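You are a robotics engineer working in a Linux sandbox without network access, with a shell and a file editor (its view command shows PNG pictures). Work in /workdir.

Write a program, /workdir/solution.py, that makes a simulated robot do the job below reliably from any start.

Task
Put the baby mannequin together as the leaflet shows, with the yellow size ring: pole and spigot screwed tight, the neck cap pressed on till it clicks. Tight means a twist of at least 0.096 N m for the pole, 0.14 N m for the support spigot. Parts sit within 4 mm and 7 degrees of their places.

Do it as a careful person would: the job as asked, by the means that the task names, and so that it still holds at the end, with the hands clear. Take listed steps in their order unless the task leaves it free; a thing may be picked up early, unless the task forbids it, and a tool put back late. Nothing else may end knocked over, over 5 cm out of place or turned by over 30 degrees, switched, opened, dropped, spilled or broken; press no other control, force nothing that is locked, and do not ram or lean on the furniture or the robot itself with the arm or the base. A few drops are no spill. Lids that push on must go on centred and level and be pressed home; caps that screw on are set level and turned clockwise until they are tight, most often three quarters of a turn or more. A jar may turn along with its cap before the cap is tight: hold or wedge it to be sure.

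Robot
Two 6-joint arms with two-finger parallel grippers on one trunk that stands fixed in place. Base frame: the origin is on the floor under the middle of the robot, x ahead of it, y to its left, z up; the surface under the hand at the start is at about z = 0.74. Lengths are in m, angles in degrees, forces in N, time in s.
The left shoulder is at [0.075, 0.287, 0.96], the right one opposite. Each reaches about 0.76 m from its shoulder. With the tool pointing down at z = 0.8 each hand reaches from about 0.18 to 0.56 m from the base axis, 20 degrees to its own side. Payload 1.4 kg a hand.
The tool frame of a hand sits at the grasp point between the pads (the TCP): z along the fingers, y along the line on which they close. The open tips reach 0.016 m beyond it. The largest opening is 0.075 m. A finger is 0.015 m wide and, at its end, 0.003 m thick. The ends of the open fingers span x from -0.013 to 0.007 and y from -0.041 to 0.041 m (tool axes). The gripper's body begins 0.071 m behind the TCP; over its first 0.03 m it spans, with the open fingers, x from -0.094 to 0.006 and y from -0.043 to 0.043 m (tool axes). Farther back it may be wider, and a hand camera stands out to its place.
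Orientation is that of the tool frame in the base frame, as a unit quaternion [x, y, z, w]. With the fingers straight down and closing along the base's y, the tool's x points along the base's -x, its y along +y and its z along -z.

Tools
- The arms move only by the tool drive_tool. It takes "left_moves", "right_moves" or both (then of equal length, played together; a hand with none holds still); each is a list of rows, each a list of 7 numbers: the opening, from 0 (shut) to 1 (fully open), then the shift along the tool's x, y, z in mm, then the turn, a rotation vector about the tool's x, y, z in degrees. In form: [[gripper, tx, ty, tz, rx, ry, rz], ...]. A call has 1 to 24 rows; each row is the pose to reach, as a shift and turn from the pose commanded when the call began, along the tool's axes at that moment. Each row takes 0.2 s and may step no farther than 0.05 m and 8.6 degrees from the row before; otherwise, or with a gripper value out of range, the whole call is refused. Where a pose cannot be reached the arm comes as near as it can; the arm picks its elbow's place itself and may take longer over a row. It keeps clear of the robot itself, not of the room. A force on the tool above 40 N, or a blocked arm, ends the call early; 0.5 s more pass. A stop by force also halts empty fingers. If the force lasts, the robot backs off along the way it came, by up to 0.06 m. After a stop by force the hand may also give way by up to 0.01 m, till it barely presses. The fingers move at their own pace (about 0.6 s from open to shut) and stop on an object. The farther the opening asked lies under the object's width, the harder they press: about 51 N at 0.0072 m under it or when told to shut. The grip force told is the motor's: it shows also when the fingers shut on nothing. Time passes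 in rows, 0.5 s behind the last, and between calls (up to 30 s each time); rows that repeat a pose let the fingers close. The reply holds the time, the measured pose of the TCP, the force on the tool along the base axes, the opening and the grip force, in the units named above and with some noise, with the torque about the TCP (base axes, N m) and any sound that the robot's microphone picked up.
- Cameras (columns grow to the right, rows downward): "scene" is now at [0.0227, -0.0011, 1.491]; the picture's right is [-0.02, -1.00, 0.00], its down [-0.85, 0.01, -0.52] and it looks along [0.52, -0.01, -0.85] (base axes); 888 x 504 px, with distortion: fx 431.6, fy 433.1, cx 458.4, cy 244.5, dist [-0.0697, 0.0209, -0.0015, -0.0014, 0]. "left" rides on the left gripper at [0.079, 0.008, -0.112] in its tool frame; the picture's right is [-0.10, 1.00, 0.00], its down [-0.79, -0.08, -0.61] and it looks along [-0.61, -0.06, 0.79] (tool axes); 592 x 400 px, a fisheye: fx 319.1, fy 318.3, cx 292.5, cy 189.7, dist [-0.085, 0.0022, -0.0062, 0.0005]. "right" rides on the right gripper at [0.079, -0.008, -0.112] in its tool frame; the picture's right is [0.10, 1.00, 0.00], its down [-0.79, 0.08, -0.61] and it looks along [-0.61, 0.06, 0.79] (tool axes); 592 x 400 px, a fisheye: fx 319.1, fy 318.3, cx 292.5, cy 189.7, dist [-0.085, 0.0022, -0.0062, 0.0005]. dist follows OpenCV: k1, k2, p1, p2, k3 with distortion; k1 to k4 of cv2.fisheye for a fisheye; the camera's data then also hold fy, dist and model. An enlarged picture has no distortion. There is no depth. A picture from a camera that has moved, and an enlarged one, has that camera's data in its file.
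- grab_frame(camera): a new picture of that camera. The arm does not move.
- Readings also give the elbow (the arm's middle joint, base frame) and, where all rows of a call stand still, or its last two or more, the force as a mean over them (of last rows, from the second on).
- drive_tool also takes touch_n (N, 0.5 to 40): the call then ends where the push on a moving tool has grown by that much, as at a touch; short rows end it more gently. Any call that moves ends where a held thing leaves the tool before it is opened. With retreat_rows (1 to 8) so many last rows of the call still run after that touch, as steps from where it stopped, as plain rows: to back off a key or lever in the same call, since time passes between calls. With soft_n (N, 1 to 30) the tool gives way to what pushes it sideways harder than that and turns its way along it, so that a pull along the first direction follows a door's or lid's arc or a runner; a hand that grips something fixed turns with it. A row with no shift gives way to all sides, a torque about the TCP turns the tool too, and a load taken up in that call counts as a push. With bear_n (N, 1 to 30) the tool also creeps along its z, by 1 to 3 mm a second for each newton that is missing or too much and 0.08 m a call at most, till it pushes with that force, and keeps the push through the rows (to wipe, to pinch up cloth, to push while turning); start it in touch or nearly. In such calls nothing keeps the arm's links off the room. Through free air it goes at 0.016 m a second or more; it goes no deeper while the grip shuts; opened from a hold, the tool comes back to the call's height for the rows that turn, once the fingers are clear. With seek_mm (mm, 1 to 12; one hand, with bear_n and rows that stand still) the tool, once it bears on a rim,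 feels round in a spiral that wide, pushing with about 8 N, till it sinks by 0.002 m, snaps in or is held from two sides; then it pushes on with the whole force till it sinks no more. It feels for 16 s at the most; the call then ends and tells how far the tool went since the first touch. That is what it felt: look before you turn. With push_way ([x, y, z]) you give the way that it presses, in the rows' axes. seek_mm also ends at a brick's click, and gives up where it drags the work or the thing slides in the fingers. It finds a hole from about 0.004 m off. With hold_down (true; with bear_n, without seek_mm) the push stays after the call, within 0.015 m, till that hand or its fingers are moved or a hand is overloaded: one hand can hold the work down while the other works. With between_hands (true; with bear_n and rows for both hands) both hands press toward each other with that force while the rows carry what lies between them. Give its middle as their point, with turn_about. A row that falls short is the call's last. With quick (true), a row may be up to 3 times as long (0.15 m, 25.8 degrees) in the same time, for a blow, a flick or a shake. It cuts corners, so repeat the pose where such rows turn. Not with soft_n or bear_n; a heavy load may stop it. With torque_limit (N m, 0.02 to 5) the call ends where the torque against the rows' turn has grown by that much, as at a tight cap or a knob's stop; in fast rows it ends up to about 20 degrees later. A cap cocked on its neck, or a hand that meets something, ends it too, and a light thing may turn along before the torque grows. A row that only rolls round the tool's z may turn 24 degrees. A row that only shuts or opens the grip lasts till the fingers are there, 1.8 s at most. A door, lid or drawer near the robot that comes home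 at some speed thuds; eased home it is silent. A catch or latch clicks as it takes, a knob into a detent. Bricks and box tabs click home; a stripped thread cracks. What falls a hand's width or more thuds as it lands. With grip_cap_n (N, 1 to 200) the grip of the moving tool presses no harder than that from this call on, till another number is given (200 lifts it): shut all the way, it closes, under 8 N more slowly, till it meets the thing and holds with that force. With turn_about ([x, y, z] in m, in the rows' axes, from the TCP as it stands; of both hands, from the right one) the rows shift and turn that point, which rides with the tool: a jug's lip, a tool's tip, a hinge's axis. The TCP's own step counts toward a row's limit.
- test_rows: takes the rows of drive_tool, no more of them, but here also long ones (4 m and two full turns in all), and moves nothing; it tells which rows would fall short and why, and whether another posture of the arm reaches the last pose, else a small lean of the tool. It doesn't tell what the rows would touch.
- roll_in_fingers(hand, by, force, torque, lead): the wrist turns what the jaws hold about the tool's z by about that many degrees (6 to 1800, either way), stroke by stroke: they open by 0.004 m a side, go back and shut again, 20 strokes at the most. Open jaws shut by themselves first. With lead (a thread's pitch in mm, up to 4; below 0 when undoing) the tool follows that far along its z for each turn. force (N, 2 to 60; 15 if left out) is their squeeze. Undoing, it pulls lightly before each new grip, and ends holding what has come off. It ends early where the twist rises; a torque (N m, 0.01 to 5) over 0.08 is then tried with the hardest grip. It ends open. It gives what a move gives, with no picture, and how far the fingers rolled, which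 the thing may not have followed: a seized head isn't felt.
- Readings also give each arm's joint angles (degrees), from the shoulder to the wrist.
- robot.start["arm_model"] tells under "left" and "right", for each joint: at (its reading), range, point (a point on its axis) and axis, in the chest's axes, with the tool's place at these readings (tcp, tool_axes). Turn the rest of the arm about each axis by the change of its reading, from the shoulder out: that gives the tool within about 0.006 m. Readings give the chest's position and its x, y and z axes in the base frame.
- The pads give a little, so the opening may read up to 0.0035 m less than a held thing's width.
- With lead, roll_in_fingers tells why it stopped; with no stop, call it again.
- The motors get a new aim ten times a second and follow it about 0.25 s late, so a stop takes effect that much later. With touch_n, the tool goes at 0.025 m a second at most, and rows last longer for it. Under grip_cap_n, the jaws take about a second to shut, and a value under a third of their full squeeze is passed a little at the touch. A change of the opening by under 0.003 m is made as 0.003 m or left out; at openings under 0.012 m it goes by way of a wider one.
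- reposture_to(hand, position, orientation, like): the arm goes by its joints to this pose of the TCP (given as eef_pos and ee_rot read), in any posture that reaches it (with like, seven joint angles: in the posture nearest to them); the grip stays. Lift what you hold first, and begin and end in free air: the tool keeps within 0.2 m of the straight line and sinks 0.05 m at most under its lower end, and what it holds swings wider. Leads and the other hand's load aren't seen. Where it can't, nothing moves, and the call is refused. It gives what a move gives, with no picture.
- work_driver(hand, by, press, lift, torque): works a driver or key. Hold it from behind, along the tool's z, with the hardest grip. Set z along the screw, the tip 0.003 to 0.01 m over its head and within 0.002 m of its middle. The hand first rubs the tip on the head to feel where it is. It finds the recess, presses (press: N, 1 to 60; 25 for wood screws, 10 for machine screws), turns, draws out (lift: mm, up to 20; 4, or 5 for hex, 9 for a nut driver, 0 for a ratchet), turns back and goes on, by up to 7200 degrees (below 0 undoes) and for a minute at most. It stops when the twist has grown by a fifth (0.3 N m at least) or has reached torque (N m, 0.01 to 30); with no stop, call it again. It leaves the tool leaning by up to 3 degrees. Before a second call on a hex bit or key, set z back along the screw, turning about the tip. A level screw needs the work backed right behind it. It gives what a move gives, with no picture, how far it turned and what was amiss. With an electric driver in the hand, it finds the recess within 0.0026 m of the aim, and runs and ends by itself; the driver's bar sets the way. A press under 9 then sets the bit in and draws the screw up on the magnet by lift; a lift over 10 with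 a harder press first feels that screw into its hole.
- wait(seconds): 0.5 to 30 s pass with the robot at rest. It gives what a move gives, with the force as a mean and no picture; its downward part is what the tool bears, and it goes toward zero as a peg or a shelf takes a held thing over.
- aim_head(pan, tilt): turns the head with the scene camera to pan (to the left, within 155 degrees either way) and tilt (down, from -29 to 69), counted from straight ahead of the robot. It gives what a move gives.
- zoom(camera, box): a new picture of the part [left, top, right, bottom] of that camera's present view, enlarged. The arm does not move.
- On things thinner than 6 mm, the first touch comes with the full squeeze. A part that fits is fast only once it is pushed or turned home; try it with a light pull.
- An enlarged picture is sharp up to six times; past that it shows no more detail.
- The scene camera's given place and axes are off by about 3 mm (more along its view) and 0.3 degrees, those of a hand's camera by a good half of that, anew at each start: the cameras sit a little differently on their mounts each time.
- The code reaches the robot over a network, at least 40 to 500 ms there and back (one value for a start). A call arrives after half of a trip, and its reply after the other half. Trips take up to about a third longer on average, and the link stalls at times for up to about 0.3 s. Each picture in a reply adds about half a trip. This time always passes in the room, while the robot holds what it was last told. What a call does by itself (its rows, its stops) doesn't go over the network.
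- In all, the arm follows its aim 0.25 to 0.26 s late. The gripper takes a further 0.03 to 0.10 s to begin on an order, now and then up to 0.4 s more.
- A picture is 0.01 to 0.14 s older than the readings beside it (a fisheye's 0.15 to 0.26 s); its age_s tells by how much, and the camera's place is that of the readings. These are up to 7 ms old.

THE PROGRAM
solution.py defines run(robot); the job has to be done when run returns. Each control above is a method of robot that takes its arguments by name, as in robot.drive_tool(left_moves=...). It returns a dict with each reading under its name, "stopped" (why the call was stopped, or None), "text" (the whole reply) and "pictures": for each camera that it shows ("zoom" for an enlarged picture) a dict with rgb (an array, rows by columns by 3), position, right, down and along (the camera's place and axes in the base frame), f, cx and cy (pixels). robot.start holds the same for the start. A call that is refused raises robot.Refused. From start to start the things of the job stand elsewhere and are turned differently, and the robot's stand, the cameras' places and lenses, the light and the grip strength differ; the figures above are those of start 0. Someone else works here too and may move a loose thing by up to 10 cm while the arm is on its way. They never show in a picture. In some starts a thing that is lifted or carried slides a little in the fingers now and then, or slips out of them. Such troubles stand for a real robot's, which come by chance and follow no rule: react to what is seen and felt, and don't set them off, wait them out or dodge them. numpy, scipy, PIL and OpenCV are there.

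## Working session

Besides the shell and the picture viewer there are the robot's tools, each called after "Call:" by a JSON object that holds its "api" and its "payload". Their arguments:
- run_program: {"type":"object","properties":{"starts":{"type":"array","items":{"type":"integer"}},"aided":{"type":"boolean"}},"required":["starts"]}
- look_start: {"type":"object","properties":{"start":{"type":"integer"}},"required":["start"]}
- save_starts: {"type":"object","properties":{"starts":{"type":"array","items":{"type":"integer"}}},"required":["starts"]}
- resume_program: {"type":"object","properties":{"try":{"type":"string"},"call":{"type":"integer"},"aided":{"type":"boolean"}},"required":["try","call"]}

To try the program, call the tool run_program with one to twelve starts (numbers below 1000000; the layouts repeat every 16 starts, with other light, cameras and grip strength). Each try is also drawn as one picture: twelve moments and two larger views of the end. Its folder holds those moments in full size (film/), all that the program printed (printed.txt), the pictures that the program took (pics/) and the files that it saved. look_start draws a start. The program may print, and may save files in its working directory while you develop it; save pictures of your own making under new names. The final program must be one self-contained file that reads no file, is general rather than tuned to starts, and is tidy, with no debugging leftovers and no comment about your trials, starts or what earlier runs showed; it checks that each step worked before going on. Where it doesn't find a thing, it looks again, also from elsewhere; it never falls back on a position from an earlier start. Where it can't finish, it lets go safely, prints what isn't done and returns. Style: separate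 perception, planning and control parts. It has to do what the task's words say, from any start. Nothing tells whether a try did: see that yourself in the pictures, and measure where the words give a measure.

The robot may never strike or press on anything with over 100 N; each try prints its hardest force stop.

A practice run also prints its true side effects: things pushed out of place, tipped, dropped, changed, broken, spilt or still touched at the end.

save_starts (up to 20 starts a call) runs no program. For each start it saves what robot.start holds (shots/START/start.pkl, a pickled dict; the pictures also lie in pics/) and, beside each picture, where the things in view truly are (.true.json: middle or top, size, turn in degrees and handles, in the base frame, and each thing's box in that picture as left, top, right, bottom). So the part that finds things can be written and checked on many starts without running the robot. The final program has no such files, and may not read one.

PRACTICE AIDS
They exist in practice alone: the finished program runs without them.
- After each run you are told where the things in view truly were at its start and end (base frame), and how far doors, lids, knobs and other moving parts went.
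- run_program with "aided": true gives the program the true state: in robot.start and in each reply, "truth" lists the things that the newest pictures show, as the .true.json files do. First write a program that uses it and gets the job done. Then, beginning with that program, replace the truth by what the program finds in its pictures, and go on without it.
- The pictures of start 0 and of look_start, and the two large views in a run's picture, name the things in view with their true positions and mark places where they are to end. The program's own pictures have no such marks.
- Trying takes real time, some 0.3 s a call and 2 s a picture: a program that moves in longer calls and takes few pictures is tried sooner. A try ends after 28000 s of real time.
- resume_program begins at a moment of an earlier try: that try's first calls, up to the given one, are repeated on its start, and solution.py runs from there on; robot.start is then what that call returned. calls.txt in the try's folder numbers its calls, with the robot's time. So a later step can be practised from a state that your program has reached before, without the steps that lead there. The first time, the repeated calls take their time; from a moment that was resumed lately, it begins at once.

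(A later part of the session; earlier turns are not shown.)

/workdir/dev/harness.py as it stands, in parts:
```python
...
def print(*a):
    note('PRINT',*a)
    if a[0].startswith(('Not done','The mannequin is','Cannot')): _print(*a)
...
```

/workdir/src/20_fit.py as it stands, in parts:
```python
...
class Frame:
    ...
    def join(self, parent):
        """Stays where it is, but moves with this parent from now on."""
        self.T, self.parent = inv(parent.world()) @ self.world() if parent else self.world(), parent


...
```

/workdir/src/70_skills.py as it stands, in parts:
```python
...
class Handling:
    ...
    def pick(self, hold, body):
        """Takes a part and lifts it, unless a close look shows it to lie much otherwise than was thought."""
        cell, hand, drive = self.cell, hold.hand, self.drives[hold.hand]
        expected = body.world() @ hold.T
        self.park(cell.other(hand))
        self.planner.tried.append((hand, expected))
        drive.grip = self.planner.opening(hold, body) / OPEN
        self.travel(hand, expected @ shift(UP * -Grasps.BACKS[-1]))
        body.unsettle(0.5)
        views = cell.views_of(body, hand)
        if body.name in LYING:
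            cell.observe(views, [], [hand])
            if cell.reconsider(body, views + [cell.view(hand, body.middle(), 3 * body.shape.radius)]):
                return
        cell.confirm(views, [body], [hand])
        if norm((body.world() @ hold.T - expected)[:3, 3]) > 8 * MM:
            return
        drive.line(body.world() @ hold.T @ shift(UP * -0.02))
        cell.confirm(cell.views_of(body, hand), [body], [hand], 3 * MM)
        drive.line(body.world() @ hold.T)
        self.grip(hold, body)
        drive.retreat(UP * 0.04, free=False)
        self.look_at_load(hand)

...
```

View /tmp/a.png

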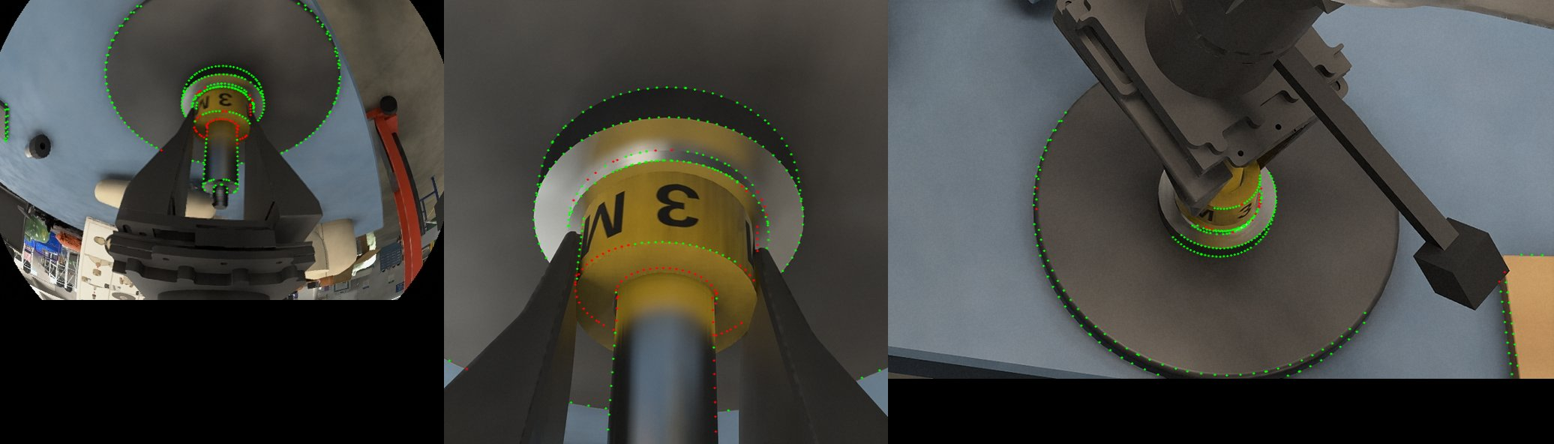

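```bash
cd /workdir; cat > dev/show.sh <<'EOF'
#!/bin/bash
# dev/show.sh RUN_startS from to [all]: log lines between call numbers
python - "$@" <<'PY'
import sys,re
d,a,b=sys.argv[1],int(sys.argv[2]),int(sys.argv[3]);full=len(sys.argv)>4;n=0
for l in open(f'/workdir/runs/{d}/out.txt'):
    m=re.search(r'@(\d+)',l)
    if m: n=int(m.group(1))
    if a<=n<=b and 'locate' not in l and (full or not re.match(r'    @\d+ look all',l)) and 'reconsider' not in l[:12] or a<=n<=b and full and 'reconsider' in l:
        l=re.sub(r' +',' ',l.rstrip());l=l.replace('[ ','[').replace(' ]',']')
        if 'File "' in l: l='  TB '+' '.join(re.findall(r'in (\w+)',l))
        if not full: l=re.sub(r' <foot [^>]*>','',l)
        print(l[:230])
PY
EOF
chmod +x dev/show.sh; for s in 49 50 51; do grep -E "^(=====|PRINT)" runs/030_start$s/out.txt | grep -v "While letting" | sed -E 's/===== //; s/ sim.*//; s/PRINT The //' | uniq | tr '\n' ';' | cut -c1-1500; echo; done; dev/show.sh 030_start50 100 330 | cut -c1-150
```

```text
cover1 @38;pole1 @98;yellow1 @273;yellow: the yellow does not go on.;trouble @412;yellow1 @425;spigot1 @469;spigot: a pose is out of reach.;trouble @579;spigot1 @592;hip1 @734;waist1 @805;chest1 @851;arm1 @981;arm: the arm is not where it was.;trouble @1026;arm1 @1038;arm: found no free way for the arm.;trouble @1038;arm1 @1050;arm: found no free way for the arm.;trouble @1050;arm1 @1062;arm2 @1097;neck1 @1183;cap1 @1224;cap: the cap or the foot is not where it was.;trouble @1329;cap1 @1346;cap: the fingers have missed the cap.;trouble @1369;cap1 @1373;cap: the cap is not where it was.;trouble @1381;cap1 @1385;cap: the cap is not where it was.;trouble @1393;cap1 @1396;cap: the cap is not where it was.;trouble @1404;cap1 @1408;cap: the cap is not where it was.;trouble @1416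;cap1 @1420;cap: the cap is not where it was.;trouble @1428;PRINT Not done: cap.;

cover1 @38;pole1 @119;pole: the pole does not go on.;trouble @209;pole1 @223;pole: the pole is not where it was.;trouble @234;pole1 @237;pole: the pole has slipped out of the fingers.;trouble @279;pole1 @283;pole: the pole does not go on.;trouble @425;pole1 @441;yellow1 @605;yellow: the yellow does not go on.;trouble @706;yellow1 @719;yellow: the yellow does not go on.;trouble @827;yellow1 @839;spigot1 @888;spigot: a pose is out of reach.;trouble @948;spigot1 @961;hip1 @1101;waist1 @1152;chest1 @1207;arm1 @1303;arm: found no free way for the arm.;trouble @1354;arm1 @1366;arm2 @1405;neck1 @1516;neck: found no free way for the arm.;trouble @1556;neck1 @1558;cap1 @1614;cap: found no free way for the arm.;trouble @1649;cap1 @1651;cap: the cap or the foot is not where it was.;trouble @1759;cap1 @1788;cap: the cap does not go on.;trouble @1932;cap1 @1959;cap: found no free way for the arm.;trouble @1959;cap1 @1980;cap: found no free way for the arm.;trouble @1980;cap1 @2001;cap: found no free way for the arm.;trouble @2001;cap1 @2022;cap: found no free way for the arm.;trouble @2022;PRINT Not done: cap.;

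cover1 @40;pole1 @81;pole: the pole does not go on.;trouble @299;pole1 @312;pole: the pole does not go on.;trouble @454;pole1 @469;pole: the pole does not go on.;trouble @574;pole1 @587;yellow1 @761;yellow: the yellow or the foot is not where it was.;trouble @829;yellow1 @842;yellow: the yellow does not go on.;trouble @924;yellow1 @936;yellow: the yellow or the foot is not where it was.;trouble @990;yellow1 @1002;yellow: the yellow does not go on.;trouble @1100;yellow1 @1111;spigot1 @1156;spigot: a pose is out of reach.;trouble @1200;spigot1 @1215;hip1 @1359;waist1 @1406;chest1 @1456;arm1 @1533;arm2 @1591;neck1 @1669;neck: the neck is not where it was.;trouble @1689;neck1 @1694;neck: found no way to handle the neck.;trouble @1728;neck1 @1733;neck: the neck is not where it was.;trouble @1772;neck1 @1777;neck: found no free way for the arm.;trouble @1840;neck1 @1842;neck: found no free way for the arm.;trouble @1847;neck1 @1849;cap1 @1897;cap: the cap or the foot is not where it was.;trouble @2006;cap1 @2035;cap: the cap or the foot is not where it was.;trouble @2047;cap1 @2073;cap: the cap or the foot is not where it was.;trouble @2085;cap1 @2104;cap: found no way to handle the cap.;trouble @2122;cap1 @2124;cap: found no way to handle the cap.;trouble @2129;cap1 @2131;cap: found no way to handle the cap.;trouble @2136;cap1 @2138;cap: found no way to handle the cap.;trouble @2143;PRINT Not done: cap.;

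 @106 hover [-2.15 -0.16 7.71] of 12 [0.6 -0.5 -0.4]
 @109 lowered [2.49 -0.28 -3.32] of 12 [-1. -0.4 5.2]
 @110 drawn [-0.63 0.76 -8.25] of 12 [-4.4 1.8 1.5]
 @111 slid [-0.63 -0.2 -13.99] of 12 [-0.5 -0.4 3.2]
 @115 seen [-0.16 0.68 -11.79] of 12 [-1.4 0.4 0.7]
 seat True 0.91 1.25 <cover [465 129 756] y-90 t0 err [0.8 -0.5 1.1] t1>
===== pole1 @119 sim 186 real 332 cpu 46
plan pole @127 cpu47 0.52 ['l w18 t19'] True [465 129 767]
 trimmed [-0.33 0.56 -0.61 3.58 12.8 0.49]
 width 17.1 18.0 56.4
plan pole @145 cpu50 0.03 ['l w19 t19'] True [465 129 767]
 @155 hover [3.23 -0.72 4.02] of 6 [-2.7 1.4 2.]
 @163 hover [-0.88 0.82 2.89] of 6 [-0.5 -0.2 -0.9]
 @166 lowered [-0.16 1.23 -0.47] of 6 [-3.3 0.9 11.8]
 @167 drawn [-2.84 4.04 5.07] of 6 [-8. 5.5 16.]
 @175 hover [2.23 1.4 8.51] of 6 [-0.3 -0.1 -0.1]
 @181 hover [-4.17 2.53 10.55] of 6 [1.3 0. -0.5]
 @184 lowered [-0.7 2.48 1.6] of 6 [-2.8 0.5 11.8]
 @185 drawn [-4.41 6.9 5.68] of 6 [-6.9 4.7 14.8]
 @194 hover [2.31 -2.55 6.54] of 6 [-0.1 -0.1 -2.]
 @203 hover [-2.51 0.52 8.03] of 6 [0.6 -0.3 -1.5]
 @206 lowered [-0.42 0.42 1.43] of 6 [-4.3 1.8 13.4]
 @207 drawn [-3.87 3.38 6.22] of 6 [-7. 4.1 14.]
PRINT The pole: the pole does not go on.
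  TB do run
===== trouble @209 sim 308 real 516 cpu 55
 put down [1.26 2.25 -0.37 2.08 0.03 -4.95]
===== pole1 @223 sim 339 real 555 cpu 58
plan pole @230 cpu58 0.62 ['l w18 t30'] True [465 129 767]
 @234 look DENIED all 0.51 l0.2 pole [0.03, 0.03] n2 d1.6/1.2 <pole [593 201 749] y179 t90 err [-35.8 72.5 0.5] t90>
 @234 look* DENIED all 0.52 l0.2 pole [0.03, 0.05] n2 d8.6/7.2 <pole [593 201 749] y179 t90 err [-30.6 77.2 6.7] t89>
PRINT The pole: the pole is not where it was.
  TB fetch confirm
===== trouble @234 sim 348 real 573 cpu 61
===== pole1 @237 sim 359 real 581 cpu 62
 @244 look DENIED all 0.00 pole [0.0] n0 d0.0/0.0 <pole [593 201 749] y179 t90 err [-36.4 71. -0.] t90>
 @244 look* DENIED all 0.00 pole [0.0] n0 d0.2/0.0 <pole [593 201 749] y179 t90 err [-36.5 71. -0.1] t90>
 @257 look DENIED all 0.00 pole [0.0] n0 d0.0/0.0 <pole [593 201 749] y179 t90 err [-36.4 71. -0.] t90>
 @257 look* DENIED all 0.00 pole [0.0] n0 d0.1/0.2 <pole [593 201 749] y179 t90 err [-36.3 71.1 0.1] t90>
stray <pole [593 201 749] y179 t90 err [-36.4 71. -0.] t90>
 seek 1 ['<pole [593 201 749] y179 t90 err [-0.3 1.2 2.4] t97>']
plan pole @257 cpu64 5.23 ['l w18 t15'] False [433 -68 749]
 trimmed [-1.39 -0.27 -3.06 0.65 -1.85 2.14]
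 width 16.8 18.0 56.3
plan pole @278 cpu68 4.16 ['l w19 t18'] False [433 -68 749]
 HEARD stopped in row 24 (left hand): the held thing left the tool; the commanded pose is now the measured one
PRINT The pole: the pole has slipped out of the fingers.
  TB travel_to steps rows
===== trouble @279 sim 403 real 648 cpu 68
===== pole1 @283 sim 412 real 656 cpu 69
 seek 1 []
 seek 2 ['<pole [477 10 749] y97 t90 err [0.8 0.4 3.2] t99>']
plan pole @306 cpu74 6.36 ['r w18 t35'] False [450 -72 749]
 trimmed [-2.33 0.04 -1.31 -2.62 -6.64 2.4]
 width 15.9 18.0 56.4
plan pole @326 cpu77 3.73 ['r w18 t35'] False [450 -72 749]
 put down [0.29 2.46 -3.33 4.53 5.08 9.47]
```

```bash
cd /workdir && wc -l src/*.py && ls runs | tail -20
```

```text
   108 src/00_head.py
   117 src/10_shapes.py
    85 src/15_parts.py
    25 src/16_rests.py
   312 src/20_fit.py
    91 src/40_kin.py
   181 src/45_hand.py
   251 src/46_find.py
   194 src/47_cell.py
   104 src/50_room.py
    91 src/52_grasps.py
    44 src/53_joints.py
   402 src/55_plans.py
   189 src/60_motion.py
   149 src/65_insert.py
   254 src/70_skills.py
   168 src/80_job.py
  2765 total
028_start36
028_start37
028_start38
028_start39
029_start40
029_start41
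029_start42
029_start43
029_start44
029_start45
029_start46
029_start47
030_start48
030_start49
030_start50
030_start51
030_start52
030_start53
030_start54
030_start55
```

```bash
cd /workdir && cat src/00_head.py src/10_shapes.py src/15_parts.py src/16_rests.py
```

```text
"""Puts the baby mannequin together as its leaflet shows."""
import contextlib
import copy
import functools
import itertools
from collections import Counter

import cv2
import numpy as np
from scipy.sparse.csgraph import dijkstra
from scipy.spatial import cKDTree
from scipy.spatial.distance import cdist
from scipy.spatial.transform import Rotation

TABLE_Z = 0.74
MM = 0.001
DEG = np.pi / 180
EX, EY, UP = np.eye(3)
HANDS = ("left", "right")


class Trouble(Exception):
    """A step did not work out."""


class Stopped(Trouble):
    """The robot ended a move early."""


# ======================================================================================
# Geometry
# ======================================================================================

def norm(v, axis=-1):
    return np.linalg.norm(v, axis=axis)


def unit(v):
    v = np.asarray(v, float)
    return v / np.maximum(norm(v), 1e-12)[..., None]


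def rot(vector):
    return cv2.Rodrigues(np.asarray(vector, float))[0]


def rotvec(R):
    return Rotation.from_matrix(R).as_rotvec()


def pose(R=None, p=(0, 0, 0)):
    T = np.eye(4)
    if R is not None:
        T[:3, :3] = R
    T[:3, 3] = p
    return T


def shift(v):
    return pose(None, v)


def turn(vector, about=(0, 0, 0)):
    R = rot(vector)
    return pose(R, about - R @ about)


def inv(T):
    return pose(T[:3, :3].T, -T[:3, :3].T @ T[:3, 3])


def apply(T, points):
    return np.asarray(points) @ T[:3, :3].T + T[:3, 3]


def twist(T):
    return np.r_[T[:3, 3], rotvec(T[:3, :3])]


def untwist(v):
    return pose(rot(v[3:]), v[:3])


def angle(a, b):
    return np.arctan2(norm(np.cross(a, b)), np.dot(a, b))


def swing(a, b):
    """The rotation vector of the shortest turn from direction a to direction b."""
    return unit(np.cross(a, b)) * angle(a, b)


def blend(A, B, t):
    R = A[:3, :3] @ rot(t * rotvec(A[:3, :3].T @ B[:3, :3]))
    return pose(R, (1 - t) * A[:3, 3] + t * B[:3, 3])


def heading(azimuth):
    return np.array([np.cos(azimuth), np.sin(azimuth), 0.0])


def wrap(a, period=2 * np.pi):
    return (a + period / 2) % period - period / 2


def yaw_of(T):
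    return np.arctan2(T[1, 0], T[0, 0])


# ======================================================================================
# Shapes of the things (all measures in mm)
# ======================================================================================

TABLE, CREAM, WOOD, YELLOW, BLUE, BOARD, BLACK, STEEL, PAPER, OTHER = range(10)


def loft(material, sections, sides=32, power=2.0, at=np.eye(4)):
    """A solid through sections (radius, z) or (half length, half width, z), from below."""
    t = np.arange(sides) * 2 * np.pi / sides
    x, y = (np.sign(c) * np.abs(c) ** (2 / power) for c in (np.cos(t), np.sin(t)))
    rings = [np.c_[s[0] * x, s[-2] * y, np.full(sides, s[-1])] for s in sections]
    return material, apply(at, np.array(rings) * MM)


def rod(material, sections, **more):
    """A loft that is closed at both ends."""
    return loft(material, [(0, sections[0][-1]), *sections, (0, sections[-1][-1])], **more)


def block(material, sections, x=0.0, y=0.0, at=np.eye(4)):
    """A solid through rectangular sections (half length, half width, z) round (x, y)."""
    sections = [(0, 0, sections[0][2]), *sections, (0, 0, sections[-1][2])]
    corners = ((1, 1), (-1, 1), (-1, -1), (1, -1))
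    rings = [[(x + i * a, y + j * b, z) for i, j in corners] for a, b, z in sections]
    return material, apply(at, np.array(rings) * MM)


def box(material, xs, ys, zs, at=np.eye(4)):
    a, b = (xs[1] - xs[0]) / 2, (ys[1] - ys[0]) / 2
    return block(material, [(a, b, z) for z in zs], np.mean(xs), np.mean(ys), at)


class Shape:
    """A mesh of four-sided faces that knows its outline from any viewpoint."""

    def __init__(self, *solids):
        quads, materials, owners, edges, pairs = [], [], [], [], []
        for number, (material, rings) in enumerate(solids):
            low, high = rings[:-1], rings[1:]
            faces = np.stack([low, np.roll(low, -1, 1), np.roll(high, -1, 1), high], 2)
            faces = faces.reshape(-1, 4, 3)
            sides = {}
            for i, face in enumerate(np.round(faces * 1e6).astype(int).tolist(), len(owners)):
                for k in range(4):
                    a, b = tuple(face[k - 1]), tuple(face[k])
                    if a != b:
                        sides.setdefault((min(a, b), max(a, b)), []).append(i)
            edges += [ends for ends, both in sides.items() if len(both) == 2]
            pairs += [both for both in sides.values() if len(both) == 2]
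            quads.append(faces)
            materials += [material] * len(faces)
            owners += [number] * len(faces)
        self.solids = [rings.reshape(-1, 3) for _, rings in solids]
        self.quads = q = np.concatenate(quads)
        self.material, self.owner = np.array(materials), np.array(owners)
        self.edges, self.pairs = np.array(edges) * 1e-6, np.array(pairs)
        areas = np.cross(q[:, 2] - q[:, 0], q[:, 3] - q[:, 1]) / 2
        self.normals, self.areas, self.middles = unit(areas), norm(areas), q.mean(1)
        bend = (self.normals[self.pairs[:, 0]] * self.normals[self.pairs[:, 1]]).sum(1)
        self.sharp = bend < np.where(self.material[self.pairs[:, 0]] == CREAM, 0.45, 0.65)
        self.corners = np.unique(q.reshape(-1, 3).round(6), axis=0)
        self.centre = (self.corners.min(0) + self.corners.max(0)) / 2
        self.radius = norm(self.corners - self.centre).max()

    def cast(self, eye, rays):
        """Distance along each unit ray to the first face, and that face (-1: none)."""
        depth, face = np.full(len(rays), np.inf), np.full(len(rays), -1)
        along = rays @ (self.centre - eye)
        near = np.flatnonzero(norm(self.centre - eye) ** 2 - np.maximum(along, 0) ** 2
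                              < self.radius ** 2)
        if len(near):
            height = ((self.middles - eye) * self.normals).sum(1)
            front = np.flatnonzero(height < 0)
            q = self.quads[front] - eye
            walls = np.cross(q, np.roll(q, -1, 1)).astype(np.float32)
            d = rays[near].astype(np.float32)
            inside = d @ walls[:, 0].T <= 1e-10
            for k in (1, 2, 3):
                inside &= d @ walls[:, k].T <= 1e-10
            i, j = np.nonzero(inside)
            i, j = near[i], front[j]
            t = height[j] / np.minimum((rays[i] * self.normals[j]).sum(1), -1e-9)
            order = np.argsort(-t)
            depth[i[order]], face[i[order]] = t[order], j[order]
        return depth, face

    def outline(self, eye, step):
        """Points on the silhouette and the creases, their directions, and which are creases."""
        front = ((eye - self.middles) * self.normals).sum(1) > 0
        a, b = front[self.pairs].T
        chosen = np.flatnonzero((a != b) | (self.sharp & a))
        start, run = self.edges[chosen, 0], np.diff(self.edges[chosen], axis=1)[:, 0]
        lengths = norm(np.cross(run, unit(start - eye)))
        ends = np.cumsum(lengths)
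        marks = np.arange(step / 2, ends[-1], step) if len(ends) else np.zeros(0)
        i = np.searchsorted(ends, marks)
        points = start[i] + run[i] * (1 - (ends[i] - marks) / lengths[i])[:, None]
        return points, unit(run[i]), (a & b)[chosen[i]]

    def surface(self, count):
        """Points spread over the faces, and the face of each."""
        ends = np.cumsum(self.areas)
        faces = np.searchsorted(ends, (np.arange(count) + 0.5) * ends[-1] / count)
        s, t = ((np.arange(count)[:, None] * [0.7549, 0.5698]) % 1).T[:, :, None]
        q = self.quads[faces]
        t = np.where(norm(q[:, 0] - q[:, 1])[:, None] < 1e-9, np.sqrt(t), t)
        t = np.where(norm(q[:, 2] - q[:, 3])[:, None] < 1e-9, 1 - np.sqrt(t), t)
        low, high = q[:, 0] + s * (q[:, 1] - q[:, 0]), q[:, 3] + s * (q[:, 2] - q[:, 3])
        return low + t * (high - low), faces



@functools.cache
def cloud(shape, spacing=2.5 * MM):
    return shape.surface(min(int(shape.areas.sum() / spacing ** 2), 20000))[0]

def ring(material, sections, sides=32):
    return loft(material, sections + sections[:1], sides)


def torso(sections):
    return rod(CREAM, sections, sides=48, power=2.4)


def tenon(z):
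    return block(WOOD, [(25, 14, z), (25, 14, z + 19.7), (22.1, 11.1, z + 24)])


def slots(x, top):
    """The two upright T-slots on opposite sides, their back faces at a distance x."""
    walls = []
    for at in (np.eye(4), turn(UP * np.pi)):
        walls += [box(STEEL, (x - 3, x), (-14, 14), (top - 35, top), at),
                  box(STEEL, (x, x + 7.9), (-14, 14), (top - 35, top - 31), at)]
        for side in (1, -1):
            walls += [box(STEEL, (x, x + 7.9), sorted((side * 8.5, side * 14)), (top - 31, top), at),
                      box(STEEL, (x + 5, x + 7.9), sorted((side * 4.5, side * 8.5)), (top - 31, top), at)]
    return walls


# The sections of a mannequin arm: offset from the tab's face, half length, half width, height.
LIMB = np.array([(59.8, 15.5, 16.9, -106.5), (55.2, 18.9, 19.8, -89), (41.9, 22.3, 23.2, -39.4),
                 (31.4, 24.2, 25.2, -1), (29.1, 22.5, 23.9, 17.5), (25.1, 17.2, 20.1, 30.2),
                 (18.6, 9, 11.7, 38.7)])


def limb():
    material, rings = rod(CREAM, LIMB[:, 1:].tolist(), sides=24)
    rings[:, :, 0] += np.r_[LIMB[0, 0], LIMB[:, 0], LIMB[-1, 0]][:, None] * MM
    return material, rings


def stud(z, top):
    return rod(STEEL, [(3.4, z), (3.4, top - 2), (2.2, top)], sides=16)


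SHAPES = {
    "foot": Shape(rod(BLACK, [(85, 0), (85, 8.5), (83.8, 10)], sides=64),
                  rod(STEEL, [(11.8, 10), (11.8, 22)]), stud(22, 33)),
    "cover": Shape(ring(STEEL, [(12.5, 0), (27, 0), (27, 9), (20, 9), (20, 12), (12.5, 12)], 40)),
    "pole": Shape(loft(STEEL, [(0, 14), (4.2, 14), (4.2, 0), (8.9, 0), (8.9, 55), (0, 55)]), stud(55, 66)),
    "yellow": Shape(ring(YELLOW, [(9.4, 0), (17, 0), (17, 18), (9.4, 18)])),
    "blue": Shape(ring(BLUE, [(9.4, 0), (17, 0), (17, 18), (9.4, 18)])),
    "spigot": Shape(loft(BLACK, [(0, 12), (4.2, 12), (4.2, 0), (13.4, 0), (13.4, 20), (0, 20)]),
                    rod(STEEL, [(10, 20), (10, 49.8), (6.6, 54)])),
    "hip": Shape(torso([(77.7, 55.3, 62), (78.3, 58.1, 79.5), (75.3, 59.3, 110.3)]), tenon(110.3),
                 *[rod(CREAM, [(28.9, 32.8, 0), (31.4, 44.3, 62)], at=shift(EX * side * 47 * MM))
                   for side in (1, -1)]),
    "waist": Shape(torso([(75.1, 59, 0), (74.7, 60.1, 25), (73.4, 59.2, 50), (72.3, 57.3, 70.3)]),
                   tenon(70.3)),
    "chest": Shape(torso([(72.2, 57.2, 0), (73.3, 55.4, 29), (74.4, 50.3, 60), (74.1, 43.2, 82.4),
                          (69.4, 38.2, 95.4), (38.9, 28.1, 115.3)]),
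                   rod(WOOD, [(14.9, 115.3), (14.9, 132.8), (12.1, 137)]), *slots(75.3, 85)),
    "arm": Shape(limb(), box(STEEL, (0, 3), (-7.4, 7.4), (0, 27))),
    "neck": Shape(rod(CREAM, [(27.1, 0), (26.8, 34)], sides=40),
                  rod(STEEL, [(5.9, 34), (5.9, 41.6), (4.5, 43)], sides=20)),
    "cap": Shape(rod(WOOD, [(27.5, 0), (27.5, 9.7)], sides=40),
                 rod(WOOD, [(10, 9.7), (10, 15), (11.5, 18), (12.2, 21), (11.5, 24.2), (10.3, 27)], sides=24)),
    "board": Shape(box(BOARD, (-70, 70), (-30, 30), (0, 11.2)),
                   *[rod(BOARD, [(3.8, 11.2), (3.8, 23), (2.8, 24)], sides=16, at=shift(EX * side * 38 * MM))
                     for side in (1, -1)]),
    "holder": Shape(box(BLACK, (-60, 60), (-45, 45), (0, 6.3)),
                    box(BLACK, (-11.4, 11.4), (-13.2, 13.2), (6.3, 148.6)), *slots(16, 155)),
    "leaflet": Shape(box(PAPER, (0, 3), (-213, 213), (2, 306), turn(EY * 31 * DEG)),
                     box(PAPER, (0, 190), (-213, 213), (0, 3))),
}

MASSES = {"foot": 0.8, "cover": 0.05, "pole": 0.05, "yellow": 0.01, "spigot": 0.05, "hip": 0.2, "waist": 0.15,
          "chest": 0.2, "arm": 0.05, "neck": 0.02, "cap": 0.02}

# The sections of a finger in the tool frame: z, from x, to x, thickness.
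FINGER = np.array([(-54, -60, 12, 18.5), (-40, -42.3, 10.7, 14.4), (-20, -31, 8.7, 8), (0, -18.4, 6.5, 4.8),
                   (13, -7.6, 6.2, 3.2), (16, -4.4, 6.1, 2.3)])


def finger(side):
    """One finger with its gripping face at y = 0."""
    rings = [[(high, t, z), (low, t, z), (low, 0, z), (high, 0, z)] for z, low, high, t in FINGER]
    rings = np.array([[np.mean(rings[0], 0)] * 4, *rings, [np.mean(rings[-1], 0)] * 4]) * MM
    return Shape((BLACK, rings if side > 0 else (rings * [1, -1, 1])[:, ::-1]))


def resting(shape, down):
    """The pose in which a shape lies on the table with this side down, its middle over the origin."""
    R = rot(swing(down, -UP)) if down[2] < 0.999 else rot(EX * np.pi)
    middle = R @ shape.centre
    return pose(R, (-middle[0], -middle[1], TABLE_Z - (shape.corners @ R[2]).min()))


def lying(shape, roll):
    """The same for a long shape that lies on its side, rolled so far."""
    downs = [heading(roll) * np.cos(a) + UP * np.sin(a) for a in np.arange(-35, 36) * DEG]
    weight = np.average(shape.middles, 0, shape.areas)
    return resting(shape, min(downs, key=lambda down: ((shape.corners - weight) @ down).max()))


RESTS = {name: [resting(SHAPES[name], -UP)] for name in SHAPES}
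RESTS.update({name: [lying(SHAPES[name], 0)] for name in ("pole", "spigot")})
RESTS["arm"] = [lying(SHAPES["arm"], roll * DEG) for roll in range(0, 360, 30)]

# In how many ways a thing that is not round looks the same about its z.
SYMMETRY = {"hip": 2, "waist": 2, "chest": 2, "board": 2, "holder": 2, "arm": 1, "leaflet": 1}
LYING = ("arm", "pole", "spigot")
RINGS = ("cover", "yellow")
FLAT = ("foot", "holder", "board", "yellow", "blue", "cover")
```

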